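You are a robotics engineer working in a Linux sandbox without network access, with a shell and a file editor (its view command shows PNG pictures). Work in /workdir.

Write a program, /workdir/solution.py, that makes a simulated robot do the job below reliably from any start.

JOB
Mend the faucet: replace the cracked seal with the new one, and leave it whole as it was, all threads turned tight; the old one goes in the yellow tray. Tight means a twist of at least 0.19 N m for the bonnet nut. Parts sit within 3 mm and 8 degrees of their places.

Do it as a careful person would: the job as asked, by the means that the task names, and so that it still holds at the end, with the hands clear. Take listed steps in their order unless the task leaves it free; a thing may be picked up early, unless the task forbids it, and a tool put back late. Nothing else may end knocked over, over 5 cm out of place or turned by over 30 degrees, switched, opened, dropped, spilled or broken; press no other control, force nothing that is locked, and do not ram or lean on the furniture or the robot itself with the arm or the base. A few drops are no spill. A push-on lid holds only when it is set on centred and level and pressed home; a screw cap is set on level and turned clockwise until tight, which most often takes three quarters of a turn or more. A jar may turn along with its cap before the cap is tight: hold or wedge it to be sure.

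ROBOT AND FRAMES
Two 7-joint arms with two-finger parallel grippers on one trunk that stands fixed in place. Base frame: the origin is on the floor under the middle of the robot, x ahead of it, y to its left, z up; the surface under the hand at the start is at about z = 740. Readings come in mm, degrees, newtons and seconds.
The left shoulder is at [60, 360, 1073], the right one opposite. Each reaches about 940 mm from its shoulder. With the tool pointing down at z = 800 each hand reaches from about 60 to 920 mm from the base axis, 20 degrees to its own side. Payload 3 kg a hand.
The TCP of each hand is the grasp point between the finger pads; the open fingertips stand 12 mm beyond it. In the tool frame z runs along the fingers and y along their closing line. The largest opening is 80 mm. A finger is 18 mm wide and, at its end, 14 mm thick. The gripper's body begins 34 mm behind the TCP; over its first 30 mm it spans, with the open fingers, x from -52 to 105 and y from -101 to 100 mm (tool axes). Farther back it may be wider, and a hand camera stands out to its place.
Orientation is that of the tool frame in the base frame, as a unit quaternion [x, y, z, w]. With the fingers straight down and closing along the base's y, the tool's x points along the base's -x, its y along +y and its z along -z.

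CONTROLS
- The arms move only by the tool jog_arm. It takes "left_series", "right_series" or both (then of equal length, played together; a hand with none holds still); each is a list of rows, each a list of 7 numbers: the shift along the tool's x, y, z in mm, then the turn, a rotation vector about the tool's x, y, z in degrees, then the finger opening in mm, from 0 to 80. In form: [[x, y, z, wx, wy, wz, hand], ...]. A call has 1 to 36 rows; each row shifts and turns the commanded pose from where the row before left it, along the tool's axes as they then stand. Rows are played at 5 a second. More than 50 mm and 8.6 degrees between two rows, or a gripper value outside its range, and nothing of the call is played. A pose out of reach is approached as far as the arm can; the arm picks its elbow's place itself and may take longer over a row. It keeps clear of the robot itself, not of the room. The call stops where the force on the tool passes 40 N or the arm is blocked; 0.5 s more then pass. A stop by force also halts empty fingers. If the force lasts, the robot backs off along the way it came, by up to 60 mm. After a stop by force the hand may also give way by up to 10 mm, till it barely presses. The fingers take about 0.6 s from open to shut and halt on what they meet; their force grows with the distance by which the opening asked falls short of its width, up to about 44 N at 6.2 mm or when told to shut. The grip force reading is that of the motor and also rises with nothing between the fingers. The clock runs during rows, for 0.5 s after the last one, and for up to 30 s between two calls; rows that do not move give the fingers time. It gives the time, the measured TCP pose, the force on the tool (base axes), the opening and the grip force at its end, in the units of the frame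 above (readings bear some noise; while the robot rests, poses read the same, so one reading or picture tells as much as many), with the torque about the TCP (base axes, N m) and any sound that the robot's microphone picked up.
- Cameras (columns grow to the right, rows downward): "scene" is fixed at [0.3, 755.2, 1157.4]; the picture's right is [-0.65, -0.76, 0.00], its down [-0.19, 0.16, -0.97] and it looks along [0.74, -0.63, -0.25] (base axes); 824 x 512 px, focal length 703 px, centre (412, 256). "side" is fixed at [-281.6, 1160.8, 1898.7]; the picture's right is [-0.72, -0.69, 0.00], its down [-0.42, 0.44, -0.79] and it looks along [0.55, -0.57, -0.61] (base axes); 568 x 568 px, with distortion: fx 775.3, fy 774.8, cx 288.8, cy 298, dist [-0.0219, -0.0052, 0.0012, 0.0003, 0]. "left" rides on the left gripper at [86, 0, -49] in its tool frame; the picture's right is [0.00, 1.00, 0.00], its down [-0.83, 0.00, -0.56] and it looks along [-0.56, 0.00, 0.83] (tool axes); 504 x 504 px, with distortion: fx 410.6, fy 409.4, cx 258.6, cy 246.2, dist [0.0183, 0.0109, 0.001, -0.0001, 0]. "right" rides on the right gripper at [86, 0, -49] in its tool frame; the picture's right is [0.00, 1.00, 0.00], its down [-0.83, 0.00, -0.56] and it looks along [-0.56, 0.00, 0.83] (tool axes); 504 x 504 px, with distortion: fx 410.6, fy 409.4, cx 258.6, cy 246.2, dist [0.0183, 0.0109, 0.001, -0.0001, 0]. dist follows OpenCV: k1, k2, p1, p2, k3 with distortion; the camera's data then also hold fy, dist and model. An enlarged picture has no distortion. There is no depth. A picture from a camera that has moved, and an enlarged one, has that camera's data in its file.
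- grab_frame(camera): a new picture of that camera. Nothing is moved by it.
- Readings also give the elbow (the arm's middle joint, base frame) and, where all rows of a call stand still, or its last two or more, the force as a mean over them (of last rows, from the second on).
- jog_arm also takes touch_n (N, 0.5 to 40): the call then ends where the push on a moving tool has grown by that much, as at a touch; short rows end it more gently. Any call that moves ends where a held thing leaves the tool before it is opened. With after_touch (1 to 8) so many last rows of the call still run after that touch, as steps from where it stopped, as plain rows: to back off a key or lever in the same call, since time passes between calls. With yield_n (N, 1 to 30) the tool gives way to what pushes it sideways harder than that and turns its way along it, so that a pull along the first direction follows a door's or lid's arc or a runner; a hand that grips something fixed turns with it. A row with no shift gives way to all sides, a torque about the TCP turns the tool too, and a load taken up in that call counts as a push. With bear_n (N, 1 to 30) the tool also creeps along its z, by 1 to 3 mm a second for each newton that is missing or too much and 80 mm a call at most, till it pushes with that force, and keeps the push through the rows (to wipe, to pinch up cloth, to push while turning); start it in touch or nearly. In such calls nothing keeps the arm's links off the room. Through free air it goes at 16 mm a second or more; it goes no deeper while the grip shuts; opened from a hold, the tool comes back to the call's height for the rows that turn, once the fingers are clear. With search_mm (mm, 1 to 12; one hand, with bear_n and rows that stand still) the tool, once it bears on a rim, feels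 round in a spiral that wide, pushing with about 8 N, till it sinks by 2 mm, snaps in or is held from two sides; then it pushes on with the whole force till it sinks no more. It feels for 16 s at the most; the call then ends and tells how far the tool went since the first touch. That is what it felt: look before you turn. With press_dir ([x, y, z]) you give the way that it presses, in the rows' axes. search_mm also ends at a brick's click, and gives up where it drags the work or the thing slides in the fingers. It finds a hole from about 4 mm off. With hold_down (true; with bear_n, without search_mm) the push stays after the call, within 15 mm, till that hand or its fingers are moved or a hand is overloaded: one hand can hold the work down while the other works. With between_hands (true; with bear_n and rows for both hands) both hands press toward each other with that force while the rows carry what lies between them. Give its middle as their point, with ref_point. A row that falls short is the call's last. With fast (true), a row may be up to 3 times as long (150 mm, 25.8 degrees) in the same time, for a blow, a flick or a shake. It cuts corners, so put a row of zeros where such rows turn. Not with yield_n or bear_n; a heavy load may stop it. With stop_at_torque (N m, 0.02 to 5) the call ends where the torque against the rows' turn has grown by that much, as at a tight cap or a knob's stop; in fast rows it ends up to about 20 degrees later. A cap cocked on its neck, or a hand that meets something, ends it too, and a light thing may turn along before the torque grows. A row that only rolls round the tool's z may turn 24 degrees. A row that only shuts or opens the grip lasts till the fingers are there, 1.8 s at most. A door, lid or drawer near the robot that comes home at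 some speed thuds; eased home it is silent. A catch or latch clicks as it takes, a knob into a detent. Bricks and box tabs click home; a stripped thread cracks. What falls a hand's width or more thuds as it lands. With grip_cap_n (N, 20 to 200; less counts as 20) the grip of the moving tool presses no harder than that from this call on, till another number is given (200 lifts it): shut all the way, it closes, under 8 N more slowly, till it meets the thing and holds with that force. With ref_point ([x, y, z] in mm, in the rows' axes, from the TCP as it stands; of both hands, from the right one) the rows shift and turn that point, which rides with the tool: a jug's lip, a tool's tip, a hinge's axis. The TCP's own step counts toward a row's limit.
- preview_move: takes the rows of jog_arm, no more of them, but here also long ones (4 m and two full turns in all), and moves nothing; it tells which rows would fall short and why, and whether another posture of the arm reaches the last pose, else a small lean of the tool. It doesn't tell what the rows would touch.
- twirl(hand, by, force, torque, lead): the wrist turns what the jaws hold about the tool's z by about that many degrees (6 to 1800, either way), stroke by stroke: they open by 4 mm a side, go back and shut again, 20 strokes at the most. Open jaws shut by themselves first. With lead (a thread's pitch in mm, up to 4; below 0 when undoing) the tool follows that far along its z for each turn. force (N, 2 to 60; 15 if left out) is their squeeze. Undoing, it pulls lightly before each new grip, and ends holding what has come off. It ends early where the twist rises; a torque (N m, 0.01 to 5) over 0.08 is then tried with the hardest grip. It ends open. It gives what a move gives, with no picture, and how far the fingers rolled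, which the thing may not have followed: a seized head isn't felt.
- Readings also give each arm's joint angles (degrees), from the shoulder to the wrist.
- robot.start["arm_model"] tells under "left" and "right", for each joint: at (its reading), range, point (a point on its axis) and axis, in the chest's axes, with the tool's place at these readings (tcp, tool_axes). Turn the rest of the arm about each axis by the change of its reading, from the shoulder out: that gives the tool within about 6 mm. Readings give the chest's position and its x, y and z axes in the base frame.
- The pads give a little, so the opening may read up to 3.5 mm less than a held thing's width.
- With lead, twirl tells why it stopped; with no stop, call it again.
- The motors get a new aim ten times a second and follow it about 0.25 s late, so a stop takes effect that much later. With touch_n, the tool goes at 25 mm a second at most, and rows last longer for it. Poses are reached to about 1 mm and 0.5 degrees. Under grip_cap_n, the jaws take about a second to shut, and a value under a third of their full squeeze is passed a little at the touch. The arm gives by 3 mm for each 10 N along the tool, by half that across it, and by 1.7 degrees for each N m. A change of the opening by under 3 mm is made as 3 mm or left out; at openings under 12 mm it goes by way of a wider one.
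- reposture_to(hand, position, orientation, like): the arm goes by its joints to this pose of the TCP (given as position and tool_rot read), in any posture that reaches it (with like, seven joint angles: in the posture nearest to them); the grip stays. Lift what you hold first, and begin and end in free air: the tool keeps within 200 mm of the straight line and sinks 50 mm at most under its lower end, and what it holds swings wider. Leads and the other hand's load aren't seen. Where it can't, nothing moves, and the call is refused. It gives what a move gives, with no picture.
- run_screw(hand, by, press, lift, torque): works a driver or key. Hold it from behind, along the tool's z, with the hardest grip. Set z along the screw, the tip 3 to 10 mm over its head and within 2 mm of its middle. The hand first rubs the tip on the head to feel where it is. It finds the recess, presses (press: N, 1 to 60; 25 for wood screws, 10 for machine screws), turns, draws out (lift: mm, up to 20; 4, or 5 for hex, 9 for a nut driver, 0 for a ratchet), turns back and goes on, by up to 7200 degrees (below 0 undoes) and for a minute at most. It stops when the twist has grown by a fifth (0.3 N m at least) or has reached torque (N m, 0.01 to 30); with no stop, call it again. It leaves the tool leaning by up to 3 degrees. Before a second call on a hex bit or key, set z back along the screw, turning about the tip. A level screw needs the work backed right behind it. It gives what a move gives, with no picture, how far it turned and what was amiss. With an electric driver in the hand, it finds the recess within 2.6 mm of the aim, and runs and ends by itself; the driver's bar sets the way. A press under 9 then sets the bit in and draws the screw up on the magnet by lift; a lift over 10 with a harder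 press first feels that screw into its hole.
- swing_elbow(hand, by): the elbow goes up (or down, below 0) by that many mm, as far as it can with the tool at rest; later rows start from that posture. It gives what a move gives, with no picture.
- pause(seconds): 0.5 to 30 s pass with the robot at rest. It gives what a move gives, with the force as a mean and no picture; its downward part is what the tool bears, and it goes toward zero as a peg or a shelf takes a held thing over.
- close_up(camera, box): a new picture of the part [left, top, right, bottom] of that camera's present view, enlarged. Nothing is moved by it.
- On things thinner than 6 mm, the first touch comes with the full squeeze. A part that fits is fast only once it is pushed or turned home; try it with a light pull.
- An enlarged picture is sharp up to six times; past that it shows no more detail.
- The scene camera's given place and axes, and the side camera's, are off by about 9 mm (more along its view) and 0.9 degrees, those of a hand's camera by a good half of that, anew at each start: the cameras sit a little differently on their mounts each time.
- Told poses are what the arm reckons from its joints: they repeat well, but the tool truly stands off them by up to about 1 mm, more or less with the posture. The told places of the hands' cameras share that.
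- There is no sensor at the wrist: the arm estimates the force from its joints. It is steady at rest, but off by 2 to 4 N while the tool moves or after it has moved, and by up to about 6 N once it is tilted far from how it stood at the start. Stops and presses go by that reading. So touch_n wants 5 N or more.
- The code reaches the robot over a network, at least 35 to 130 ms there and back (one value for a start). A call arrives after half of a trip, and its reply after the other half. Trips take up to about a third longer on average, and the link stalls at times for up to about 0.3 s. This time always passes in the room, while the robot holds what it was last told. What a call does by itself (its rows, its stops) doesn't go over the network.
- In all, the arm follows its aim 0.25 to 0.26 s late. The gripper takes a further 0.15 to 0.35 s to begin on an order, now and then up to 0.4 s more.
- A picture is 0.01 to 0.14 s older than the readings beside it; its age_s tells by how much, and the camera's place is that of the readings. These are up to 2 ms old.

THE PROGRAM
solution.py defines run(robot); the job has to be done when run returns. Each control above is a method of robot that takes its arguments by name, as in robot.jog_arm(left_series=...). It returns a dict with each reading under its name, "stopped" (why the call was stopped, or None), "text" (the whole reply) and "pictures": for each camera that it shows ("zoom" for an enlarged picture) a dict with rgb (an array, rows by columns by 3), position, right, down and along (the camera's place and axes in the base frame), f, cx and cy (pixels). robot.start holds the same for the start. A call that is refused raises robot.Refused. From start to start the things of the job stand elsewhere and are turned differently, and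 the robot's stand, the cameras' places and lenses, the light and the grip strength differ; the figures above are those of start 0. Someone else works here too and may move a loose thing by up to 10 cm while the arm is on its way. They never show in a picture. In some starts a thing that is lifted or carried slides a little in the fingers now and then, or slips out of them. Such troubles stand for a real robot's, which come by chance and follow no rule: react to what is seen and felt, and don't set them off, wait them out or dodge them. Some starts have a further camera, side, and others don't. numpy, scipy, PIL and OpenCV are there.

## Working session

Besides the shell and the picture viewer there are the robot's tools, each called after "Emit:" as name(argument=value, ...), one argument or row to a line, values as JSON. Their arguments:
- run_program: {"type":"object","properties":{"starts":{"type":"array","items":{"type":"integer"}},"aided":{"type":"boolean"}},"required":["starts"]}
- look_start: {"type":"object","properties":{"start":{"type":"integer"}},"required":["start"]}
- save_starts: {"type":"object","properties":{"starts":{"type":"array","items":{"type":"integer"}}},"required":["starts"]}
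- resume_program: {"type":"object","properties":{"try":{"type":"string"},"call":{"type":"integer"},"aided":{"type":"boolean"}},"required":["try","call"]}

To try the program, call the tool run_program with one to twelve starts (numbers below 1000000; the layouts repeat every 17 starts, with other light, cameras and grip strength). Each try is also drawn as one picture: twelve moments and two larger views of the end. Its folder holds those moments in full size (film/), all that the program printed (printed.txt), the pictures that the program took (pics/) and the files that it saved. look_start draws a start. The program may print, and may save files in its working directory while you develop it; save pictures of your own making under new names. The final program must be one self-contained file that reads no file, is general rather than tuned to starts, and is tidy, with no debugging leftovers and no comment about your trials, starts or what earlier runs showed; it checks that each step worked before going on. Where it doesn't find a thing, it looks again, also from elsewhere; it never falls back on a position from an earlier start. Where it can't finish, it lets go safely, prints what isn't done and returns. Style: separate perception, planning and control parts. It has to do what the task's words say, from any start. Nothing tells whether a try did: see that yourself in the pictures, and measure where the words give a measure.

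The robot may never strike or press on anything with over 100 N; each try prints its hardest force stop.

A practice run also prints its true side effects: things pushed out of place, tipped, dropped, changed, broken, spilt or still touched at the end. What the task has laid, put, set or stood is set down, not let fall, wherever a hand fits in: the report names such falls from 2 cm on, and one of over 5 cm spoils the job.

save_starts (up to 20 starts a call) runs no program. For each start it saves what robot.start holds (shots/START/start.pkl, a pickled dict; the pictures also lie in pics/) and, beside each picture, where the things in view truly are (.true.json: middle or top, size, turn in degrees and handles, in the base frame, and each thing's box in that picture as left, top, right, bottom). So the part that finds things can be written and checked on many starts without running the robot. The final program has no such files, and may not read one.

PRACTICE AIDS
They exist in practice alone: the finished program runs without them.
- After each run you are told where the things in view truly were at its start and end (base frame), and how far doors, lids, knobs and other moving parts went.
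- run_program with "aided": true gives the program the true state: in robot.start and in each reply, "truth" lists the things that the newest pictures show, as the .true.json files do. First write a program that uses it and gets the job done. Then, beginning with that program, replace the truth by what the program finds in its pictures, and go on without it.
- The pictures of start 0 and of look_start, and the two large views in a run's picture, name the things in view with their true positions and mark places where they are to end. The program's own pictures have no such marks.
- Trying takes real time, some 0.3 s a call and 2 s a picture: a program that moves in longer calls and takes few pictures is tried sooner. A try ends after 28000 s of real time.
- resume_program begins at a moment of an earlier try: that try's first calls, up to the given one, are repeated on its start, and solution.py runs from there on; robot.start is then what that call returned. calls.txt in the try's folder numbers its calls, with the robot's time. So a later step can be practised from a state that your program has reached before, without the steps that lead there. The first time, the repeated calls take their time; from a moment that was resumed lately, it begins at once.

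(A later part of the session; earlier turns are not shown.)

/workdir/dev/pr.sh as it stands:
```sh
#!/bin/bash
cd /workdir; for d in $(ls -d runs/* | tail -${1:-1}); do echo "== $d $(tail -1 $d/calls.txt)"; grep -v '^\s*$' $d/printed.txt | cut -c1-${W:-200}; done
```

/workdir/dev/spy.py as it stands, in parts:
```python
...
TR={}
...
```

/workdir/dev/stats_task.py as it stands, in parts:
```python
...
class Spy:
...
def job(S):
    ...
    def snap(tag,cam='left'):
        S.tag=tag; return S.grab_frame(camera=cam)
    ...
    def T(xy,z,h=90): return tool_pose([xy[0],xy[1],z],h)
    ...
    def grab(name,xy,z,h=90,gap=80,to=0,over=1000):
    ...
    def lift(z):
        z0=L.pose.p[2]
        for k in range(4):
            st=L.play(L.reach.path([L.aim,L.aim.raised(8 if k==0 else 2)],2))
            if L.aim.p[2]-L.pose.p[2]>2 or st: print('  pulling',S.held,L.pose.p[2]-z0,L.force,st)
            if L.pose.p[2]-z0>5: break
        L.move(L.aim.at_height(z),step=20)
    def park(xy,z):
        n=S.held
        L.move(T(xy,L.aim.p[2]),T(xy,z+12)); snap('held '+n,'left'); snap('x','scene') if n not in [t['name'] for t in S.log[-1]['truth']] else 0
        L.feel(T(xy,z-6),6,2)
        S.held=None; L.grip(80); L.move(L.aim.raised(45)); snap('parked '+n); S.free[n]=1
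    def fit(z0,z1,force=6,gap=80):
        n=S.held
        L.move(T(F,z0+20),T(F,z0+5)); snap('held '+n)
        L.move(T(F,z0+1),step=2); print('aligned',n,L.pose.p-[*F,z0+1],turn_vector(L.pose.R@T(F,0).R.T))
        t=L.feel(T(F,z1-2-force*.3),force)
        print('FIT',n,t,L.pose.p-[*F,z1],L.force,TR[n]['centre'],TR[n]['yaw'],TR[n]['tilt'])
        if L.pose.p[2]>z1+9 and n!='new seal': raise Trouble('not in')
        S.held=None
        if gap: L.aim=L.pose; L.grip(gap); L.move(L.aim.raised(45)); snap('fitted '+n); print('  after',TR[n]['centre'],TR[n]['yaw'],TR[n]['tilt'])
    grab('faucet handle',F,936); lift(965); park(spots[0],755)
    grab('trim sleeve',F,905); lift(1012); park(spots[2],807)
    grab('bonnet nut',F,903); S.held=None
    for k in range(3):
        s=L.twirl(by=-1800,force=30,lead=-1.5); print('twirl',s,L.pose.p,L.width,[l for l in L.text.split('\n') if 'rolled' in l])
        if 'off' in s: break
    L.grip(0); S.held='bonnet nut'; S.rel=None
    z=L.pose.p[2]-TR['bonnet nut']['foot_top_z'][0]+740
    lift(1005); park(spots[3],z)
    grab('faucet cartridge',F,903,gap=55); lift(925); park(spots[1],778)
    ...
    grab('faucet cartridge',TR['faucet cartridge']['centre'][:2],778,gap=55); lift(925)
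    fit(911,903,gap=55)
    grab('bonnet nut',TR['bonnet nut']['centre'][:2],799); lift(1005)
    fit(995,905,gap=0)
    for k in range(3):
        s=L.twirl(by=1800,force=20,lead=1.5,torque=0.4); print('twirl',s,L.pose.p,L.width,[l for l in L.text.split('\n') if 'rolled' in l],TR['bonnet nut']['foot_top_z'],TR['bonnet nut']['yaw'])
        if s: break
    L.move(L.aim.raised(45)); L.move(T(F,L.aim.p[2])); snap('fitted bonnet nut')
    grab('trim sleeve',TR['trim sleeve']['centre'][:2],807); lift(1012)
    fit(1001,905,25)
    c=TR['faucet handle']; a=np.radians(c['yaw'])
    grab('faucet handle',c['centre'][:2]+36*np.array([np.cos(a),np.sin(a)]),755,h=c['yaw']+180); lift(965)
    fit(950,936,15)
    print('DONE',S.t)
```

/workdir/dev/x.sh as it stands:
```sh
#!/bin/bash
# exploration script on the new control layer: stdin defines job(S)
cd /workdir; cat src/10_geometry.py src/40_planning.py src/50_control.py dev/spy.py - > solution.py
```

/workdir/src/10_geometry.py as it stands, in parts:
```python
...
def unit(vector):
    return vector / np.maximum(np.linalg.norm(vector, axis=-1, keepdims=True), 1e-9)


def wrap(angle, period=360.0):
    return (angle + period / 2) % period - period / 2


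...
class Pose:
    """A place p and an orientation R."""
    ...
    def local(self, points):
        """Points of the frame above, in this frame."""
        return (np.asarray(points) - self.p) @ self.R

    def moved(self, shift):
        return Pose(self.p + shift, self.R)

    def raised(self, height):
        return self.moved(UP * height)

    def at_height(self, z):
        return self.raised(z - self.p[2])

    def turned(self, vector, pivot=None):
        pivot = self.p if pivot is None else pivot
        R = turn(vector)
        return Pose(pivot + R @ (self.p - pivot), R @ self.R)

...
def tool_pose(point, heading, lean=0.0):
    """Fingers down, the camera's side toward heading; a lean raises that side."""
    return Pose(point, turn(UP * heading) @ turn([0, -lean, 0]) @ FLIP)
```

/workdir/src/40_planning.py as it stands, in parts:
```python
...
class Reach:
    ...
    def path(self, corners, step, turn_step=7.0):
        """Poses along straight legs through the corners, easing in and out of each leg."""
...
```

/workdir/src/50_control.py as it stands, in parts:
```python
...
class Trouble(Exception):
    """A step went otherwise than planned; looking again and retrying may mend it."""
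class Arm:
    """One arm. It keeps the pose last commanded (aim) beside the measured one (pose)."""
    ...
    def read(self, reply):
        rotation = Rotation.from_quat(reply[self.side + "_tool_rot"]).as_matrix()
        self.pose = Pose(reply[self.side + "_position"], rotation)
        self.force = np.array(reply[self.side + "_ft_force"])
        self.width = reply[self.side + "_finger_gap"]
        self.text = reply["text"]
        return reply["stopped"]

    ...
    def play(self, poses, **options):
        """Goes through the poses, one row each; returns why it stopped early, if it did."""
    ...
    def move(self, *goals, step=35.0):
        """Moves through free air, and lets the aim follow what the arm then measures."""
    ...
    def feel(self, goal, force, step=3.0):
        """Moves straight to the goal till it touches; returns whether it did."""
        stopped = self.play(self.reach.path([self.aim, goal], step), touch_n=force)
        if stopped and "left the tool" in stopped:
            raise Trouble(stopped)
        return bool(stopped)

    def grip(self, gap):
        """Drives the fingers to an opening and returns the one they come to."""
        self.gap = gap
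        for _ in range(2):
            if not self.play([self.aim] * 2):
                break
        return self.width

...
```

Emit:
resume_program(
  try="018_start5",
  call=37,
  aided=true,
)

```text
start 5: the program ran to its end; ended at 69 s after 7 calls; force stops 0; side effects: none; picture: runs/021_start5/film.png
truly, at the start (base frame, mm): new seal middle [526.0, 83.0, 744.0], turned -178.0 degrees; faucet handle middle [670.0, 107.0, 936.0], turned -90.0 degrees; trim sleeve middle [670.0, 70.0, 879.0], turned -90.0 degrees; scrap top [811.0, -125.0, 744.0], turned 96.0 degrees; faucet leaflet middle [819.0, 461.0, 873.0], turned -89.0 degrees
truly, at the end (base frame, mm): new seal middle [526.0, 83.0, 744.0], turned -178.0 degrees; faucet cartridge middle [670.0, 70.0, 899.0], turned -90.0 degrees; faucet handle middle [500.0, -24.0, 757.0], turned -90.0 degrees; bonnet nut middle [670.0, 70.0, 876.0], turned -90.0 degrees; trim sleeve middle [670.0, 70.0, 879.0], turned -90.0 degrees; scrap top [811.0, -125.0, 744.0], turned 96.0 degrees; yellow tray middle [811.0, -125.0, 752.0], turned 96.0 degrees; faucet leaflet middle [819.0, 461.0, 873.0], turned -89.0 degrees
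```

Emit:
resume_program(
  try="018_start5",
  call=39,
  aided=true,
)

```text
start 5: the program ran to its end; ended at 71 s after 7 calls; force stops 0; side effects: none; picture: runs/022_start5/film.png
truly, at the start (base frame, mm): new seal middle [526.0, 83.0, 744.0], turned -178.0 degrees; faucet handle middle [670.0, 107.0, 936.0], turned -90.0 degrees; trim sleeve middle [670.0, 70.0, 879.0], turned -90.0 degrees; scrap top [811.0, -125.0, 744.0], turned 96.0 degrees; faucet leaflet middle [819.0, 461.0, 873.0], turned -89.0 degrees
truly, at the end (base frame, mm): new seal middle [526.0, 83.0, 744.0], turned -178.0 degrees; faucet cartridge middle [670.0, 70.0, 899.0], turned -90.0 degrees; faucet handle middle [500.0, -24.0, 757.0], turned -90.0 degrees; trim sleeve middle [670.0, 70.0, 880.0], turned -90.0 degrees; scrap top [811.0, -125.0, 744.0], turned 96.0 degrees; yellow tray middle [811.0, -125.0, 752.0], turned 96.0 degrees; faucet leaflet middle [819.0, 461.0, 873.0], turned -89.0 degrees
```

```bash
cd /workdir; W=130 dev/pr.sh 2 | grep -v heard
```

```text
== runs/021_start5 44 69.2 s jog_arm
[670.1  70.5 904.8] 55.6 39.2 [-2.4  0.1  1.1] [670.0, 70.0, 879.0]
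60 59.6 0.0 [-1.3 -0.1  1. ] [669.6  70.4 905. ] [670.0, 70.0, 879.0] 0
64 63.6 0.0 [-1.4 -0.1  1.1] [669.7  70.4 904.9] [670.0, 70.0, 879.0] 0
70 69.6 0.0 [-1.2 -0.2  1.1] [669.7  70.4 905. ] [670.0, 70.0, 879.0] 0
80 79.6 0.0 [-1.4 -0.3  1.1] [669.7  70.4 905. ] [670.0, 70.0, 879.0] 0
79.6 [-1.5  0.7 -1.3] [669.8  70.4 914.9] [670.0, 70.0, 879.0] 0
== runs/022_start5 46 70.7 s jog_arm
[670.2  70.6 912.5] 55.6 38.9 [-1.2  0.4 -0.6] [670.0, 70.0, 886.0]
60 59.6 0.0 [-0.4  0.1 -0.2] [670.   70.1 913.2] [670.0, 70.0, 880.0] 0
64 63.6 0.1 [-0.4  0.2 -0.3] [670.1  70.2 913.2] [670.0, 70.0, 880.0] 0
70 69.6 0.1 [-0.5  0.2 -0.3] [670.1  70.2 913.2] [670.0, 70.0, 880.0] 0
80 79.6 0.1 [-0.5  0.1 -0.2] [670.1  70.2 913.2] [670.0, 70.0, 880.0] 0
79.6 [-2.  -0.8 -1.2] [669.6  70.5 922.8] [670.0, 70.0, 880.0] 0
```

Emit:
resume_program(
  try="018_start5",
  call=41,
  aided=true,
)

```text
start 5: the program ran to its end; ended at 77 s after 7 calls; force stops 0; side effects: mx dome is still touched; picture: runs/023_start5/film.png
truly, at the start (base frame, mm): new seal middle [526.0, 83.0, 744.0], turned -178.0 degrees; faucet handle middle [670.0, 107.0, 936.0], turned -90.0 degrees; trim sleeve middle [670.0, 70.0, 879.0], turned -90.0 degrees; scrap top [811.0, -125.0, 744.0], turned 96.0 degrees; faucet leaflet middle [819.0, 461.0, 873.0], turned -89.0 degrees
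truly, at the end (base frame, mm): new seal middle [526.0, 83.0, 744.0], turned -178.0 degrees; faucet cartridge middle [670.0, 70.0, 899.0], turned -90.0 degrees; faucet handle middle [500.0, -24.0, 757.0], turned -90.0 degrees; bonnet nut middle [670.0, 70.0, 876.0], turned -90.0 degrees; trim sleeve middle [358.0, -61.0, 804.0], turned -90.0 degrees; scrap top [811.0, -125.0, 744.0], turned 96.0 degrees
```

```bash
cd /workdir; W=130 dev/pr.sh 1 
```

```text
== runs/023_start5 48 76.9 s jog_arm
[369.6 -60.  818.7] 55.6 39.1 [-1.9 -0.2  1.1] [370.0, -61.0, 793.0]
60 59.6 0.0 [-1.7 -0.3  1.1] [369.7 -59.9 818.9] [368.0, -60.0, 793.0] 1
64 63.6 0.1 [-1.8 -0.3  1.1] [369.7 -59.9 818.7] [366.0, -60.0, 793.0] 1
70 69.6 0.0 [-1.8 -0.2  1. ] [369.7 -59.9 818.5] [363.0, -60.0, 793.0] 1
80 79.6 0.0 [-2.   1.3  0.9] [369.7 -59.9 818.8] [358.0, -60.0, 793.0] 1
79.6 [-2.1 -1.  -0.5] [369.9 -60.  829.4] [358.0, -61.0, 804.0] 1
```

```bash
cd /workdir; dev/x.sh <<'E'
def job(S):
    L=Arm(S,'left'); L.gap=0; S.tag='x'; S.pause(seconds=0.5); S.grab_frame(camera='scene')
    n='trim sleeve'; rng=np.random.default_rng(0)
    L.play([L.aim]*2,grip_cap_n=20); print(L.width,S.gf)
    L.move(L.aim.at_height(1012),step=20); L.move(tool_pose([500,230,1012],90))
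    for k,cap in enumerate([20]*25+[200]*40):
        xy=[500+rng.normal(0,20),230+rng.normal(0,20)]
        L.move(tool_pose([400,-30,1000],90),tool_pose([*xy,1000],90),tool_pose([*xy,815],90)); L.feel(L.aim.raised(-14),6,2)
        c=np.array(TR[n]['centre'],float); g=S.gf; w=L.width; rel=L.pose.local(c); L.grip(75); d=np.array(TR[n]['centre'])-c
        print(k,cap,w,g,rel,'moved',d)
        if np.abs(d[:2]).max()>4: print('HOOKED'); return
        c=TR[n]['centre']; L.move(tool_pose([c[0],c[1],807],90),step=5)
        L.gap=0; L.play([L.aim]*3,grip_cap_n=cap); L.move(L.aim.at_height(1000),step=20)
E
```

```text
(no output)
```

Emit:
resume_program(
  try="018_start5",
  call=39,
  aided=true,
)

```text
start 5: the program ran to its end; ended at 79 s after 8 calls; force stops 0; side effects: mx dome is still touched; picture: runs/024_start5/film.png
truly, at the start (base frame, mm): new seal middle [526.0, 83.0, 744.0], turned -178.0 degrees; faucet handle middle [670.0, 107.0, 936.0], turned -90.0 degrees; trim sleeve middle [670.0, 70.0, 879.0], turned -90.0 degrees; scrap top [811.0, -125.0, 744.0], turned 96.0 degrees; faucet leaflet middle [819.0, 461.0, 873.0], turned -89.0 degrees
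truly, at the end (base frame, mm): new seal middle [526.0, 83.0, 744.0], turned -178.0 degrees; faucet cartridge middle [670.0, 70.0, 899.0], turned -90.0 degrees; pressure ring middle [670.0, 70.0, 900.0], turned -90.0 degrees; faucet handle middle [500.0, -24.0, 757.0], turned -90.0 degrees; bonnet nut middle [670.0, 70.0, 876.0], turned -90.0 degrees; trim sleeve middle [493.0, 227.0, 781.0], turned -90.0 degrees; scrap top [811.0, -125.0, 744.0], turned 96.0 degrees; faucet leaflet middle [819.0, 461.0, 873.0], turned -89.0 degrees
```

```bash
cd /workdir; W=130 dev/pr.sh 1 
```

```text
== runs/024_start5 47 78.7 s jog_arm
55.6 20.0
0 20 55.8 20.7 [-0.64 -0.26 26.  ] moved [-9.  0.  0.]
HOOKED
```

```bash
cd /workdir; cat > dev/hooktest.py <<'E'
def job(S):
    L=Arm(S,'left'); L.gap=70; S.tag='x'; S.pause(seconds=0.5); S.grab_frame(camera='scene')
    n='trim sleeve'; rng=np.random.default_rng(SEED)
    for k,(cap,z,h,g0) in enumerate(PLAN):
        o=rng.normal(0,0.5,2); P=tool_pose([670+o[0],70+o[1],z],h); L.gap=g0
        L.move(P.raised(5),P,step=15); L.gap=0; L.play([L.aim]*3,grip_cap_n=cap); w=L.width; g=S.gf
        L.play([L.aim.raised(k) for k in range(2,14,2)]); up=TR[n]['centre'][2]-879
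        L.move(L.aim.raised(95),step=20); L.move(tool_pose([520,200,L.aim.p[2]],h),tool_pose([520,200,z-88],h)); L.feel(L.aim.raised(-22),6,2)
        c=np.array(TR[n]['centre'],float); L.grip(75); d=np.array(TR[n]['centre'])-c
        print(k,cap,z,h,w,g,'up',up,'moved',d)
        if np.abs(d[:2]).max()>4: print('HOOKED from faucet'); return
        c=TR[n]['centre']; L.move(tool_pose([c[0],c[1],z-98],h),step=5); L.gap=0; L.play([L.aim]*3); L.move(L.aim.raised(20),step=10); L.feel(L.aim.raised(-24),6,3)
        c=np.array(TR[n]['centre'],float); L.grip(75); d=np.array(TR[n]['centre'])-c
        if np.abs(d[:2]).max()>4: print('HOOKED from table'); return
        L.gap=0; L.play([L.aim]*3)
        P=tool_pose([670,70,z],h); L.move(L.aim.at_height(z+107),P.raised(107),P.raised(96)); L.move(P.raised(6),step=12); L.feel(P.raised(-2),8,2); L.grip(70)
        L.move(P.at_height(950)); L.grip(30); L.feel(P.at_height(920),25,3); print('   pressed',L.pose.p[2],L.force,TR[n]['centre']); L.move(P.at_height(950)); L.grip(g0)
E
(echo "SEED=0; PLAN=[(20,905,90,70)]*6+[(200,905,90,80)]*8"; cat dev/hooktest.py) | dev/x.sh
```

```text
(no output)
```

Emit:
resume_program(
  try="018_start5",
  call=35,
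  aided=true,
)

```text
start 5: the program ran to its end; ended at 116 s after 31 calls; force stops 1, the hardest at 40 N; side effects: mx dome is still touched; picture: runs/025_start5/film.png
truly, at the start (base frame, mm): new seal middle [526.0, 83.0, 744.0], turned -178.0 degrees; faucet handle middle [670.0, 107.0, 936.0], turned -90.0 degrees; trim sleeve middle [670.0, 70.0, 879.0], turned -90.0 degrees; scrap top [811.0, -125.0, 744.0], turned 96.0 degrees; faucet leaflet middle [819.0, 461.0, 873.0], turned -89.0 degrees
truly, at the end (base frame, mm): new seal middle [526.0, 83.0, 744.0], turned -178.0 degrees; faucet cartridge middle [670.0, 70.0, 899.0], turned -90.0 degrees; pressure ring middle [670.0, 70.0, 900.0], turned -90.0 degrees; faucet handle middle [500.0, -24.0, 757.0], turned -90.0 degrees; bonnet nut middle [670.0, 70.0, 876.0], turned -90.0 degrees; trim sleeve middle [512.0, 199.0, 781.0], turned -90.0 degrees; scrap top [811.0, -125.0, 744.0], turned 96.0 degrees; faucet leaflet middle [819.0, 461.0, 873.0], turned -89.0 degrees; yellow tray middle [811.0, -125.0, 752.0], turned 96.0 degrees
```

```bash
cd /workdir; W=130 dev/pr.sh 1 
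```

```text
== runs/025_start5 66 116.2 s jog_arm
  heard 5 ['heard: pop']
0 20 905 90 55.6 18.1 up 11.0 moved [ 0.  1. -1.]
  heard 22 ['heard: snap']
   pressed 930.7 [-3.  -0.2  2.7] [670.0, 70.0, 879.0]
  heard 27 ['heard: pop']
1 20 905 90 55.8 19.2 up 12.0 moved [-9.  0.  0.]
HOOKED from faucet
```

```bash
cd /workdir; cat > dev/hooktest.py <<'E'
def job(S):
    L=Arm(S,'left'); L.gap=70; S.tag='x'; S.pause(seconds=0.5); S.grab_frame(camera='scene')
    n='trim sleeve'; rng=np.random.default_rng(SEED)
    P=tool_pose([670,70,905],90)
    def fetch():
        L.move(P,step=15); L.gap=0; L.play([L.aim]*3,grip_cap_n=200)
        L.play([L.aim.raised(k) for k in range(2,14,2)])
        L.move(L.aim.at_height(1012),step=25); L.move(tool_pose([520,200,1012],90),tool_pose([520,200,817],90)); L.feel(L.aim.raised(-22),6,2)
        return release()
    def release():
        c=np.array(TR[n]['centre'],float); L.grip(70); d=np.array(TR[n]['centre'])-c
        return np.abs(d[:2]).max()>3.5
    def free():
        L.grip(0); L.move(L.aim.raised(200),step=25); c=L.pose.local(TR[n]['centre']); Q=Pose([670,70,879]-L.aim.R@c,L.aim.R)
        L.move(Q.raised(107),Q.raised(96)); L.move(Q.raised(6),step=12); L.feel(Q.raised(-2),8,2); L.grip(75); print('   freed',L.force,L.width,TR[n]['centre'],TR[n]['yaw'])
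    def fresh():
        while fetch(): print('HOOK at fetch'); free()
    fresh()
    for k,(dh,dx,lean) in enumerate(PLAN):
        c=TR[n]['centre']; h=wrap(TR[n]['yaw']+180+dh-90,90)+90; T=tool_pose([c[0],c[1],807],h,lean); T=T.moved(dx*T.R[:,0])
        L.move(T,step=5); L.gap=0; L.play([L.aim]*2); w=L.width; rel=L.pose.local(TR[n]['centre'])
        L.play([L.aim.raised(6),L.aim.raised(12),L.aim.raised(6),L.aim])
        hk=release(); print(k,dh,dx,lean,w,rel,'HOOK' if hk else '')
        if hk: free(); fresh()
E
(echo "SEED=0; PLAN=[(d,0,0) for d in (0,0,0,0,0,0,2,4,6,8,10,12,14,16,18,20,22,0,0,0,0)]+[(0,d,0) for d in (1,2,3,4,6,-1,-2,-3,-4,-6)]"; cat dev/hooktest.py) | dev/x.sh
```

```text
(no output)
```

Emit:
resume_program(
  try="018_start5",
  call=35,
  aided=true,
)

```text
start 5: the program ran to its end; ended at 233 s after 109 calls; force stops 1, the hardest at 40 N; side effects: mx dome is still touched; picture: runs/026_start5/film.png
truly, at the start (base frame, mm): new seal middle [526.0, 83.0, 744.0], turned -178.0 degrees; faucet handle middle [670.0, 107.0, 936.0], turned -90.0 degrees; trim sleeve middle [670.0, 70.0, 879.0], turned -90.0 degrees; scrap top [811.0, -125.0, 744.0], turned 96.0 degrees; faucet leaflet middle [819.0, 461.0, 873.0], turned -89.0 degrees
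truly, at the end (base frame, mm): new seal middle [526.0, 83.0, 744.0], turned -178.0 degrees; faucet cartridge middle [670.0, 70.0, 899.0], turned -90.0 degrees; faucet handle middle [500.0, -24.0, 757.0], turned -90.0 degrees; bonnet nut middle [670.0, 70.0, 876.0], turned -90.0 degrees; trim sleeve middle [670.0, 70.0, 880.0], turned -110.0 degrees; scrap top [811.0, -125.0, 744.0], turned 96.0 degrees; yellow tray middle [811.0, -125.0, 752.0], turned 96.0 degrees; faucet leaflet middle [819.0, 461.0, 873.0], turned -89.0 degrees
```

```bash
cd /workdir; W=130 dev/pr.sh 1 
```

```text
== runs/026_start5 144 233.0 s grab_frame
  heard 5 ['heard: pop']
0 0 0 0 55.6 [-0.38 -0.6  26.2 ] 
1 0 0 0 55.6 [-0.16 -0.24 26.3 ] 
2 0 0 0 56.0 [-0.16  0.26 25.4 ] 
3 0 0 0 56.0 [-0.26  0.26 26.4 ] 
4 0 0 0 56.0 [-1.16 -0.01 25.8 ] HOOK
   freed [-1.3 -0.3  1.5] 75.0 [670.0, 70.0, 880.0] -90.0
5 0 0 0 56.0 [ 0.02 -0.3  25.9 ] 
6 2 0 0 55.6 [-0.1  -0.44 26.2 ] 
7 4 0 0 55.4 [-0.16 -0.28 26.3 ] 
8 6 0 0 55.2 [-0.43  0.13 27.3 ] 
9 8 0 0 55.0 [-0.4   0.23 27.4 ] 
10 10 0 0 54.8 [-0.49  0.11 26.3 ] 
11 12 0 0 54.4 [-0.27 -0.06 25.8 ] HOOK
   freed [-1.4  0.2  1.4] 74.8 [670.0, 70.0, 880.0] -91.0
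12 14 0 0 54.2 [ 0.66 -0.49 25.9 ] 
13 16 0 0 54.2 [-0.44 -0.66 25.9 ] 
14 18 0 0 54.6 [ 0.19 -0.6  26.  ] 
15 20 0 0 54.8 [ 0.55 -0.47 26.  ] HOOK
   freed [-23.9  -0.1   4.2] 72.0 [671.0, 70.0, 880.0] -90.0
EVENT TROUBLE the arm fell short of its goal None call 106 t 229.2 [662.3  69.2 905.6]
   new seal [526.0, 83.0, 744.0] -178.0 0
   faucet cartridge [670.0, 70.0, 899.0] -90.0 0
   pressure ring [670.0, 70.0, 900.0] -90.0 0
   faucet handle [500.0, -24.0, 757.0] -90.0 0
   bonnet nut [670.0, 70.0, 876.0] -90.0 0
   trim sleeve [670.0, 70.0, 880.0] -110.0 1
   scrap None 96.0 None
   yellow tray [811.0, -125.0, 752.0] 96.0 0
   faucet leaflet [819.0, 461.0, 873.0] -89.0 0
```

```bash
cd /workdir; cat > dev/hooktest.py <<'E'
def job(S):
    L=Arm(S,'left'); L.gap=70; S.tag='x'; S.pause(seconds=0.5); S.grab_frame(camera='scene')
    n='trim sleeve'; rng=np.random.default_rng(SEED)
    P=tool_pose([670,70,905],90)
    def fetch():
        L.move(P,step=15); L.gap=0; L.play([L.aim]*3,grip_cap_n=20)
        L.play([L.aim.raised(k) for k in range(2,14,2)])
        L.move(L.aim.at_height(1012),step=25); L.move(tool_pose([520,200,1012],90),tool_pose([520,200,817],90)); L.feel(L.aim.raised(-22),6,2)
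        return release()
    def release():
        c=np.array(TR[n]['centre'],float); L.gap=70; L.play([L.aim]); d=np.array(TR[n]['centre'])-c
        return np.abs(d[:2]).max()>3.5
    def free():
        L.grip(0); L.move(L.aim.raised(215),step=25); c=L.pose.local(TR[n]['centre']); Q=Pose([670,70,879]-L.aim.R@c,L.aim.R)
        L.move(Q.raised(107),Q.raised(96)); L.move(Q.raised(6),step=12); L.feel(Q.raised(-2),8,2)
        for k in range(6):
            L.grip(80); print('   free?',L.force,L.width,TR[n]['centre'],TR[n]['yaw'])
            if np.abs(L.force[:2]).max()<8: break
            L.play([L.aim.moved(-unit(L.force*[1,1,0])*j) for j in (1,2,3,4)]); 
            if np.abs(L.force[:2]).max()<8: break
            L.aim=L.pose; L.play([Q]); L.grip(0)
        L.move(Q)
    def fresh():
        while fetch(): print('HOOK at fetch'); free()
    fresh()
    for (cap,z,lean,N) in PLAN:
      out=[]
      for k in range(N):
        c=TR[n]['centre']; h=90+rng.uniform(-15,15); T=tool_pose([c[0]+rng.normal(0,.5),c[1]+rng.normal(0,.5),z],h,lean)
        L.move(T,step=10); L.gap=0; L.play([L.aim,L.aim.raised(0),L.aim.raised(4),L.aim.raised(10),L.aim.raised(4),L.aim],grip_cap_n=cap) if 0 else (L.play([L.aim],grip_cap_n=cap),L.play([L.aim.raised(5),L.aim.raised(10),L.aim.raised(5),L.aim])); w=L.width
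        hk=release(); out.append(f"{w}{'HOOK' if hk else ''}")
        if hk: print(cap,z,lean,k,'HOOK'); free(); fresh()
      print(cap,z,lean,' '.join(out))
E
(echo "SEED=0; PLAN=[(200,821,0,25),(200,817,0,25),(200,807,12,25),(20,807,0,25),(200,795,0,25)]"; cat dev/hooktest.py) | dev/x.sh
```

```text
(no output)
```

Emit:
resume_program(
  try="018_start5",
  call=35,
  aided=true,
)

```text
start 5: the program ran to its end; ended at 451 s after 280 calls; force stops 1, the hardest at 40 N; side effects: none; picture: runs/027_start5/film.png
truly, at the start (base frame, mm): new seal middle [526.0, 83.0, 744.0], turned -178.0 degrees; faucet handle middle [670.0, 107.0, 936.0], turned -90.0 degrees; trim sleeve middle [670.0, 70.0, 879.0], turned -90.0 degrees; scrap top [811.0, -125.0, 744.0], turned 96.0 degrees; faucet leaflet middle [819.0, 461.0, 873.0], turned -89.0 degrees
truly, at the end (base frame, mm): new seal middle [526.0, 83.0, 744.0], turned -178.0 degrees; faucet cartridge middle [670.0, 70.0, 899.0], turned -90.0 degrees; faucet handle middle [500.0, -24.0, 757.0], turned -90.0 degrees; bonnet nut middle [670.0, 70.0, 876.0], turned -90.0 degrees; trim sleeve middle [366.0, 205.0, 780.0], turned -80.0 degrees; scrap top [811.0, -125.0, 744.0], turned 96.0 degrees; faucet leaflet middle [819.0, 461.0, 873.0], turned -89.0 degrees
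```

```bash
cd /workdir; W=230 dev/pr.sh 1 
```

```text
== runs/027_start5 315 451.1 s grab_frame
  heard 5 ['heard: pop']
200 821 0 54.8 53.4 54.8 53.6 54.0 54.2 54.6 54.0 54.8 53.4 54.6 54.4 54.8 54.8 54.8 53.8 53.6 54.4 54.8 54.2 54.8 54.8 54.2 53.8 54.8
200 817 0 53.6 54.8 54.4 54.8 54.8 53.6 53.6 54.0 54.8 54.8 53.6 55.2 53.6 53.6 54.0 53.6 54.8 54.2 55.2 54.8 55.0 55.2 54.2 53.6 54.2
200 807 12 13 HOOK
   free? [-0.7 -0.5  2.6] 79.6 [670.0, 70.0, 880.0] -91.0
  heard 277 ['heard: thud']
EVENT TROUBLE stopped in row 8 (left hand): the held thing left the tool; the commanded pose is now the measured one None call 277 t 447.3 [ 520.7  200.4 1005.9]
   new seal [526.0, 83.0, 744.0] -178.0 0
   faucet cartridge [670.0, 70.0, 899.0] -90.0 0
   pressure ring [670.0, 70.0, 900.0] -90.0 0
   faucet handle [500.0, -24.0, 757.0] -90.0 0
   bonnet nut [670.0, 70.0, 876.0] -90.0 0
   trim sleeve [366.0, 205.0, 780.0] -80.0 180
   scrap None 96.0 None
   yellow tray [811.0, -125.0, 752.0] 96.0 0
   faucet leaflet [819.0, 461.0, 873.0] -89.0 0
```

```bash
cd /workdir; sed -i 's/L.play(\[L.aim\]\*3,grip_cap_n=20)/L.play([L.aim]*3,grip_cap_n=200)/; s/P=tool_pose(\[670,70,905\],90)/P=tool_pose([670,70,915],90)/; s/L.aim.at_height(1012)/L.aim.at_height(1022)/; s/\[520,200,1012\]/[520,200,1022]/; s/\[520,200,817\]/[520,200,827]/' dev/hooktest.py; (echo "SEED=1; PLAN=[(200,816,0,50),(200,818,0,40),(200,813,0,30),(200,795,0,30),(200,800,0,25)]"; cat dev/hooktest.py) | dev/x.sh
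```

```text
(no output)
```

Emit:
resume_program(
  try="018_start5",
  call=35,
  aided=true,
)

```text
start 5: the program ran to its end; ended at 912 s after 578 calls; force stops 0; side effects: none; picture: runs/028_start5/film.png
truly, at the start (base frame, mm): new seal middle [526.0, 83.0, 744.0], turned -178.0 degrees; faucet handle middle [670.0, 107.0, 936.0], turned -90.0 degrees; trim sleeve middle [670.0, 70.0, 879.0], turned -90.0 degrees; scrap top [811.0, -125.0, 744.0], turned 96.0 degrees; faucet leaflet middle [819.0, 461.0, 873.0], turned -89.0 degrees
truly, at the end (base frame, mm): new seal middle [526.0, 83.0, 744.0], turned -178.0 degrees; faucet cartridge middle [670.0, 70.0, 899.0], turned -90.0 degrees; pressure ring middle [670.0, 70.0, 900.0], turned -90.0 degrees; faucet handle middle [500.0, -24.0, 757.0], turned -90.0 degrees; bonnet nut middle [670.0, 70.0, 876.0], turned -90.0 degrees; trim sleeve middle [403.0, 192.0, 768.0], turned -87.0 degrees; scrap top [811.0, -125.0, 744.0], turned 96.0 degrees; faucet leaflet middle [819.0, 461.0, 873.0], turned -89.0 degrees
```

```bash
cd /workdir; W=300 dev/pr.sh 1 
```

```text
== runs/028_start5 613 911.7 s grab_frame
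  heard 5 ['heard: pop']
200 816 0 55.2 53.6 54.4 53.6 55.0 55.2 54.4 54.8 53.6 54.8 54.0 55.2 55.2 55.2 54.8 55.2 54.4 54.4 53.6 54.2 53.6 54.4 55.2 54.2 55.2 55.0 54.0 54.4 54.0 55.2 54.6 54.8 55.0 54.8 55.0 55.2 54.8 54.8 54.2 54.8 54.0 55.2 54.8 55.0 54.4 55.0 55.2 54.8 54.4 55.2
200 818 0 19 HOOK
   free? [-2.   0.2  1.7] 79.6 [670.0, 70.0, 880.0] -91.0
200 818 0 20 HOOK
   free? [-1.4 -1.7  0.5] 80.0 [670.0, 70.0, 880.0] -91.0
200 818 0 29 HOOK
   free? [-1.   0.   0.9] 79.6 [670.0, 70.0, 880.0] -91.0
200 818 0 30 HOOK
   free? [-1.2  0.1  1.5] 79.8 [670.0, 70.0, 880.0] -90.0
200 818 0 38 HOOK
   free? [-0.5 -0.4  1.2] 79.6 [670.0, 70.0, 880.0] -90.0
200 818 0 55.2 54.2 55.2 55.2 54.8 55.2 53.6 54.8 55.0 53.6 55.2 53.6 54.2 54.8 53.6 55.2 55.2 55.2 55.2 54.8HOOK 55.0HOOK 55.0 54.8 53.6 54.2 54.2 54.4 53.6 54.8 53.6HOOK 54.2HOOK 54.8 54.8 53.6 54.2 54.0 55.2 53.6 53.8HOOK 54.8
200 813 0 1 HOOK
   free? [-0.4 -0.3  2.3] 80.0 [670.0, 70.0, 880.0] -92.0
200 813 0 12 HOOK
   free? [-0.5  0.7  0.7] 79.6 [670.0, 70.0, 880.0] -88.0
200 813 0 16 HOOK
   free? [-0.2 -0.7  1.8] 79.8 [670.0, 70.0, 880.0] -84.0
200 813 0 22 HOOK
  heard 575 ['heard: thud']
EVENT TROUBLE stopped in row 8 (left hand): the held thing left the tool; the commanded pose is now the measured one None call 575 t 907.8 [519.4 198.8 970.6]
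   new seal [526.0, 83.0, 744.0] -178.0 0
   faucet cartridge [670.0, 70.0, 899.0] -90.0 0
   pressure ring [670.0, 70.0, 900.0] -90.0 0
   faucet handle [500.0, -24.0, 757.0] -90.0 0
   bonnet nut [670.0, 70.0, 876.0] -90.0 0
   trim sleeve [403.0, 192.0, 768.0] -87.0 90
   scrap None 96.0 None
   yellow tray [811.0, -125.0, 752.0] 96.0 0
   faucet leaflet [819.0, 461.0, 873.0] -89.0 0
```

```bash
cd /workdir; sed -n '16,26p' runs/012_start4/calls.txt | tr '\n' ';'; cat > dev/hooktest.py <<'E'
def job(S):
    L=Arm(S,'left'); L.gap=70; S.tag='x'; S.pause(seconds=0.5); S.grab_frame(camera='scene')
    n='trim sleeve'; rng=np.random.default_rng(SEED); F=TR[n]['centre'][:2]; print(L.pose.p,F)
    P=tool_pose([*F,914],90)
    def fetch():
        L.move(P,step=15); L.gap=0; L.play([L.aim]*3,grip_cap_n=200)
        print('pull',L.play([L.aim.raised(k) for k in range(2,14,2)]),L.force)
        L.move(L.aim.at_height(1022),step=25); L.move(tool_pose([520,200,1022],90),tool_pose([520,200,827],90)); L.feel(L.aim.raised(-22),6,2)
        return release()
    def release():
        c=np.array(TR[n]['centre'],float); L.gap=70; L.play([L.aim]); d=np.array(TR[n]['centre'])-c
        return (d@L.pose.R[:,1]) if np.abs(d[:2]).max()>3.5 else 0
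    def free():
        L.grip(0); L.move(L.aim.raised(215),step=25); c=L.pose.local(TR[n]['centre']); Q=Pose([*F,879]-L.aim.R@c,L.aim.R)
        L.move(Q.raised(107),Q.raised(96)); L.move(Q.raised(6),step=12); L.feel(Q.raised(-2),8,2)
        for k in range(6):
            L.grip(80)
            if np.abs(L.force[:2]).max()<8: break
            print('   strong',L.force,L.width,TR[n]['centre'],TR[n]['yaw'])
            L.play([L.aim.moved(-unit(L.force*[1,1,0])*j) for j in (1,2,3,4)]); print('   pulled',L.force,L.width)
            if np.abs(L.force[:2]).max()<8: break
            L.aim=L.pose; L.play([Q]); L.grip(0)
        L.move(Q)
    def fresh():
        while fetch(): print('HOOK at fetch'); free()
    fresh()
    for k in range(N):
      for (cap,z,lean) in PLAN:
        c=TR[n]['centre']; h=90+rng.uniform(-15,15); T=tool_pose([c[0]+rng.normal(0,.5),c[1]+rng.normal(0,.5),z],h,lean)
        L.move(T,step=10); L.gap=0; L.play([L.aim],grip_cap_n=cap); w=L.width; rel=L.pose.local(TR[n]['centre']); dh=wrap(TR[n]['yaw']+180-L.pose.heading)
        hk=release(); print('S',cap,z,lean,w,round(dh),rel,round(hk),S.t)
        if hk: free(); fresh()
E
(echo "SEED=2; N=25; PLAN=[(c,z,0) for c in (20,200) for z in (795,807,816,821)]"; cat dev/hooktest.py) | dev/x.sh
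```

```text
16 23.9 s jog_arm;17 26.4 s jog_arm;18 27.4 s jog_arm;19 28.2 s jog_arm;20 28.3 s grab_frame;21 29.5 s jog_arm;22 31.6 s jog_arm;23 33.0 s jog_arm;24 35.1 s jog_arm;25 37.5 s jog_arm;26 39.3 s jog_arm;
```

Emit:
resume_program(
  try="012_start4",
  call=20,
  aided=true,
)

```text
start 4: the program ran to its end; ended at 324 s after 217 calls; force stops 1, the hardest at 40 N; side effects: none; picture: runs/029_start4/film.png
truly, at the start (base frame, mm): new seal middle [553.0, 72.0, 744.0], turned 117.0 degrees; faucet handle middle [670.0, 57.0, 936.0], turned -90.0 degrees; trim sleeve middle [670.0, 20.0, 879.0], turned -90.0 degrees; scrap top [704.0, -174.0, 744.0], turned -71.0 degrees; faucet leaflet middle [756.0, 363.0, 873.0], turned -92.0 degrees; yellow tray middle [704.0, -174.0, 752.0], turned -71.0 degrees
truly, at the end (base frame, mm): new seal middle [553.0, 72.0, 744.0], turned 117.0 degrees; faucet handle middle [402.0, -65.0, 757.0], turned -90.0 degrees; trim sleeve middle [562.0, 197.0, 780.0], turned -92.0 degrees; faucet leaflet middle [756.0, 363.0, 873.0], turned -92.0 degrees; yellow tray middle [704.0, -174.0, 752.0], turned -71.0 degrees
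```

```bash
cd /workdir; W=150 dev/pr.sh 1 | awk '$1!="S" || $(NF-1)!=0' | head -60; W=150 dev/pr.sh 1 | awk '$1=="S"{k=$2" "$3" "$4; n[k]++; if($(NF-1)!=0)h[k]++} END{for(k in n)print k,h[k]+0,"/",n[k]}' | sort
```

```text
== runs/029_start4 237 323.8 s grab_frame
[669.9  19.9 949.3] [670.0, 20.0]
  heard 5 ['heard: pop']
pull None [-0.6 -1.4  0.1]
EVENT TROUBLE stopped in row 4 (left hand): the force on the tool passed its limit at 40 N (the readings are from after the stop); the commanded pose 
   new seal [553.0, 72.0, 744.0] 117.0 0
   faucet cartridge [670.0, 20.0, 899.0] -90.0 0
   pressure ring [670.0, 20.0, 900.0] -90.0 0
   faucet handle [402.0, -65.0, 757.0] -90.0 0
   bonnet nut [670.0, 20.0, 876.0] -90.0 0
   trim sleeve [562.0, 197.0, 780.0] -92.0 0
   scrap None -71.0 None
   yellow tray [704.0, -174.0, 752.0] -71.0 0
   faucet leaflet [756.0, 363.0, 873.0] -92.0 0
20 795 0 0 / 9
20 807 0 0 / 9
20 816 0 0 / 9
20 821 0 0 / 9
200 795 0 0 / 8
200 807 0 0 / 8
200 816 0 0 / 8
200 821 0 0 / 8
```

```bash
cd /workdir; sed -i 's/L.play(\[L.aim\],grip_cap_n=cap); w=L.width; rel/L.play([L.aim],grip_cap_n=cap); lean and L.play([L.aim.raised(5),L.aim.raised(10),L.aim.raised(5),L.aim]); w=L.width; rel/; s/,z\],h,lean)/,z],h,0)/; s/\[520,200,/[430,100,/g' dev/hooktest.py
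cat > dev/hk.sh <<'E'
W=150 dev/pr.sh 1 | awk '$1!="S" || $(NF-1)!=0' | grep -v '^   [a-z]* [a-z]* \[' | head -40; W=150 dev/pr.sh 1 | awk '$1=="S"{k=$2" "$3" "$4; n[k]++; if($(NF-1)!=0)h[k]++} END{for(k in n)print k,h[k]+0,"/",n[k]}' | sort
E
(echo "SEED=2; N=30; PLAN=[(200,z,l) for z in (807,816) for l in (0,1)]"; cat dev/hooktest.py) | dev/x.sh
```

```text
(no output)
```

Emit:
resume_program(
  try="012_start4",
  call=20,
  aided=true,
)

```text
start 4: the program ran to its end; ended at 638 s after 443 calls; force stops 0; side effects: none; picture: runs/030_start4/film.png
truly, at the start (base frame, mm): new seal middle [553.0, 72.0, 744.0], turned 117.0 degrees; faucet handle middle [670.0, 57.0, 936.0], turned -90.0 degrees; trim sleeve middle [670.0, 20.0, 879.0], turned -90.0 degrees; scrap top [704.0, -174.0, 744.0], turned -71.0 degrees; faucet leaflet middle [756.0, 363.0, 873.0], turned -92.0 degrees; yellow tray middle [704.0, -174.0, 752.0], turned -71.0 degrees
truly, at the end (base frame, mm): new seal middle [553.0, 72.0, 744.0], turned 117.0 degrees; faucet cartridge middle [670.0, 20.0, 899.0], turned -90.0 degrees; pressure ring middle [670.0, 20.0, 900.0], turned -90.0 degrees; faucet handle middle [402.0, -65.0, 757.0], turned -90.0 degrees; bonnet nut middle [670.0, 20.0, 876.0], turned -90.0 degrees; trim sleeve middle [432.0, 99.0, 780.0], turned -91.0 degrees; yellow tray middle [704.0, -174.0, 752.0], turned -71.0 degrees; faucet leaflet middle [756.0, 363.0, 873.0], turned -92.0 degrees
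```

```bash
cd /workdir; bash dev/hk.sh
```

```text
== runs/030_start4 463 638.4 s jog_arm
[669.7  19.7 949.1] [670.0, 20.0]
  heard 5 ['heard: pop']
pull None [ 0.4 -2.  -0.7]
S 200 807 0 53.8 13 [ 0.25  0.53 25.6 ] -7 596.8
pull None [ 0.8 -0.8 -1.8]
200 807 0 1 / 30
200 807 1 0 / 30
200 816 0 0 / 30
200 816 1 0 / 30
```

```bash
cd /workdir; (echo "SEED=3; N=40; PLAN=[(c,z,0) for z in (807,816) for c in (25,200)]"; cat dev/hooktest.py) | dev/x.sh; grep -m3 'gap=55' runs/012_start2/printed.txt | cut -c1-200
```

```text
[grip] t=34.1 p=[719.6 120.4 904.6] d=[-0.4  0.4 -0.4] e=[-90.08  -0.08  -0.08] F=[-0.2, 0.4, -0.6] T=[-0.07, -0.18, 0.16] gap=55.9 gf=31.2 stop=None []
[go] t=35.5 p=[719.6 120.4 904.6] d=[-0.4  0.4 -8.4] e=[-90.08  -0.08  -0.08] F=[4.7, -1.9, -15.6] T=[-0.11, -0.37, 0.16] gap=55.9 gf=30.9 stop=None []
[go] t=37.5 p=[ 719.5  120.5 1011.1] d=[-0.5  0.5 -0.9] e=[-90.08  -0.08  -0.08] F=[0.7, 0.0, -2.3] T=[-0.19, 0.04, 0.0] gap=55.9 gf=31.1 stop=None ['heard: pop']
```

Emit:
resume_program(
  try="018_start5",
  call=35,
  aided=true,
)

```text
start 5: the program ran to its end; ended at 392 s after 222 calls; force stops 6, the hardest at 57 N; side effects: mx dome is still touched; picture: runs/031_start5/film.png
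truly, at the start (base frame, mm): new seal middle [526.0, 83.0, 744.0], turned -178.0 degrees; faucet handle middle [670.0, 107.0, 936.0], turned -90.0 degrees; trim sleeve middle [670.0, 70.0, 879.0], turned -90.0 degrees; scrap top [811.0, -125.0, 744.0], turned 96.0 degrees; faucet leaflet middle [819.0, 461.0, 873.0], turned -89.0 degrees
truly, at the end (base frame, mm): new seal middle [526.0, 83.0, 744.0], turned -178.0 degrees; faucet cartridge middle [670.0, 70.0, 899.0], turned -90.0 degrees; faucet handle middle [500.0, -24.0, 757.0], turned -90.0 degrees; bonnet nut middle [670.0, 70.0, 876.0], turned -90.0 degrees; trim sleeve middle [670.0, 70.0, 882.0], turned -92.0 degrees; scrap top [811.0, -125.0, 744.0], turned 96.0 degrees; yellow tray middle [811.0, -125.0, 752.0], turned 96.0 degrees; faucet leaflet middle [819.0, 461.0, 873.0], turned -89.0 degrees
```

```bash
cd /workdir; bash dev/hk.sh
```

```text
== runs/031_start5 257 392.2 s grab_frame
[669.6  69.4 949.4] [670.0, 70.0]
  heard 5 ['heard: pop']
pull None [-1.9 -0.6 -1.2]
S 25 807 0 54.4 -11 [-1.31  0.2  26.1 ] -7 109.2
pull None [-1.7  0.  -1. ]
S 25 807 0 54.8 -12 [-0.87 -0.45 26.2 ] -7 169.4
pull None [-0.9 -0.8 -1.3]
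S 25 807 0 55.6 4 [-0.16 -0.41 25.9 ] 7 213.2
   strong [-9.5  2.7  5.3] 78.8 [670.0, 70.0, 880.0] -94.0
   pulled [-20.5   8.    6.8] 77.2
   strong [-12.2   3.6   3.7] 78.0 [671.0, 70.0, 880.0] -94.0
   pulled [-26.6  10.    8.5] 76.2
pull None [-4.  -0.2 -1.3]
S 200 807 0 55.6 4 [ 0.49 -0.73 25.8 ] -6 368.1
   strong [26.4 -7.9 -1.6] 75.6 [669.0, 70.0, 882.0] -92.0
   pulled [ 6.8 -4.3 -2.1] 78.2
EVENT TROUBLE stopped in row 1 (left hand): the force on the tool passed its limit at 43 N (the readings are from after the stop); the commanded pose 
   scrap None 96.0 None
200 807 0 1 / 13
200 816 0 0 / 12
25 807 0 3 / 13
25 816 0 0 / 12
```

```bash
cd /workdir; dev/x.sh <<'E'
def job(S):
    L=Arm(S,'left'); L.gap=0; S.tag='x'; S.pause(seconds=0.5); S.grab_frame(camera='scene')
    n='trim sleeve'
    def st(tag):
        print(tag,L.width,L.force,L.pose.p,'rel',L.pose.local(TR[n]['centre']),TR[n]['yaw'],TR[n]['tilt'])
    def free(): return abs(L.pose.local(TR[n]['centre'])[1])<(L.width-56)/2-2
    st('start'); P=L.aim
    L.grip(64); st('open')
    for d in (3,6,9):
        L.play([P.raised(-d)]*2); st(('down',d))
        L.grip(76); st('wide')
        if free(): print('FREE'); break
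        L.grip(64)
    L.play([P]); L.grip(76); st('back')
    if free(): return
    for a in (6,12,-6,-12):
        L.play(L.reach.path([L.aim,P.turned(P.R[:,1]*a)],3,3)); st(('lean',a)); L.grip(64); L.grip(76); st('   ')
        if free(): print('FREE'); break
E
```

```text
(no output)
```

Emit:
resume_program(
  try="018_start5",
  call=43,
  aided=true,
)

```text
start 5: the program ran to its end; ended at 107 s after 26 calls; force stops 0; side effects: mx dome is still touched; picture: runs/032_start5/film.png
truly, at the start (base frame, mm): new seal middle [526.0, 83.0, 744.0], turned -178.0 degrees; faucet handle middle [670.0, 107.0, 936.0], turned -90.0 degrees; trim sleeve middle [670.0, 70.0, 879.0], turned -90.0 degrees; scrap top [811.0, -125.0, 744.0], turned 96.0 degrees; faucet leaflet middle [819.0, 461.0, 873.0], turned -89.0 degrees
truly, at the end (base frame, mm): new seal middle [526.0, 83.0, 744.0], turned -178.0 degrees; faucet cartridge middle [670.0, 70.0, 899.0], turned -90.0 degrees; faucet handle middle [500.0, -24.0, 757.0], turned -90.0 degrees; bonnet nut middle [670.0, 70.0, 876.0], turned -90.0 degrees; trim sleeve middle [360.0, -66.0, 785.0], turned -90.0 degrees; scrap top [811.0, -125.0, 744.0], turned 96.0 degrees
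```

```bash
cd /workdir; dev/pr.sh
```

```text
== runs/032_start5 69 106.8 s jog_arm
start 55.6 [-2.3 -0.9  1.8] [370.2 -60.  806.7] rel [-1.04 -0.09 25.7 ] -90.0 0
open 63.6 [-3.2 -1.2  1. ] [370.1 -60.  806.6] rel [-1.02 -3.   25.61] -90.0 1
('down', 3) 63.8 [-3.7  0.1  7.6] [370.6 -60.2 806.5] rel [-0.74 -3.42 25.53] -90.0 1
wide 75.6 [-2.   0.5  0.1] [370.6 -60.1 806.4] rel [-0.85 -9.32 25.51] -90.0 1
('down', 6) 63.8 [-1.2  2.9 14.9] [370.2 -60.4 806.3] rel [-0.63 -2.88 25.34] -90.0 1
wide 75.6 [-1.1  0.   0.2] [370.2 -60.5 806.2] rel [-0.52 -9.81 25.35] -90.0 0
('down', 9) 64.0 [-2.8  4.6 22. ] [370.9 -60.8 806.3] rel [-0.07 -3.4  25.37] -90.0 0
wide 75.8 [-1.1 -0.3  0.5] [370.9 -60.8 806.1] rel [-0.08 -9.33 25.32] -90.0 0
back 75.6 [-1.2  0.   0.2] [369.8 -60.1 806.7] rel [-0.84 -9.73 25.73] -90.0 1
('lean', 6) 75.8 [-2.5  0.   3.8] [370.6 -60.2 808.2] rel [-1.35 -9.49 25.23] -90.0 5
    76.0 [-1.  -1.2  3.8] [370.1 -60.  807.8] rel [-0.48 -8.1  23.88] -90.0 7
('lean', 12) 76.0 [-2.9 -1.8  4.3] [368.8 -60.5 808.3] rel [-1.22 -6.7  22.57] -90.0 13
    76.0 [-2.  -0.2  2. ] [368.  -60.6 809.5] rel [-0.56 -8.68 25.03] -90.0 12
('lean', -6) 76.2 [-2.8 -0.5  3.6] [369.8 -60.1 807.7] rel [ 0.62 -9.69 25.8 ] -90.0 4
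    76.2 [-1.5 -1.2  3.2] [370.2 -59.9 807.6] rel [-0.54 -9.09 24.83] -90.0 6
('lean', -12) 76.4 [-2.8  0.3  5.6] [369.9 -59.9 808.8] rel [-0.09 -8.84 24.36] -90.0 10
    76.4 [-1.2  0.6  0.9] [369.5 -60.7 809.7] rel [-0.2  -9.33 25.33] -90.0 11
```

```bash
cd /workdir
python3 - <<'E'
s=open('dev/stats_task.py').read()
s=s.replace("grab('trim sleeve',F,905); lift(1012); park(spots[2],807)","grab('trim sleeve',F,913.5); lift(1020); park(spots[2],815.5)")
s=s.replace("""['centre'][:2],807); lift(1012)
    fit(1001,905,25)""","""['centre'][:2],815.5); lift(1020)
    fit(1010,913.5,8)
    L.grip(30); L.feel(T(F,920),25,3); print('pressed',L.pose.p[2],TR['trim sleeve']['centre']); L.move(T(F,960)); snap('fitted trim sleeve')""")
s=s.replace("fit(950,936,15)","fit(950,936,10)")
s=s.replace("S.held=None; L.grip(80); L.move(L.aim.raised(45)); snap('parked '+n); S.free[n]=1","S.held=None; L.grip(80); L.move(L.aim.raised(45)); snap('parked '+n); S.free[n]=1\n        if TR[n]['foot_top_z'][0]>750: raise Trouble('HOOKED '+n)")
open('dev/stats_task.py','w').write(s)
E
cat src/10_geometry.py src/40_planning.py src/50_control.py dev/stats_task.py > solution.py
```

```text
(no output)
```

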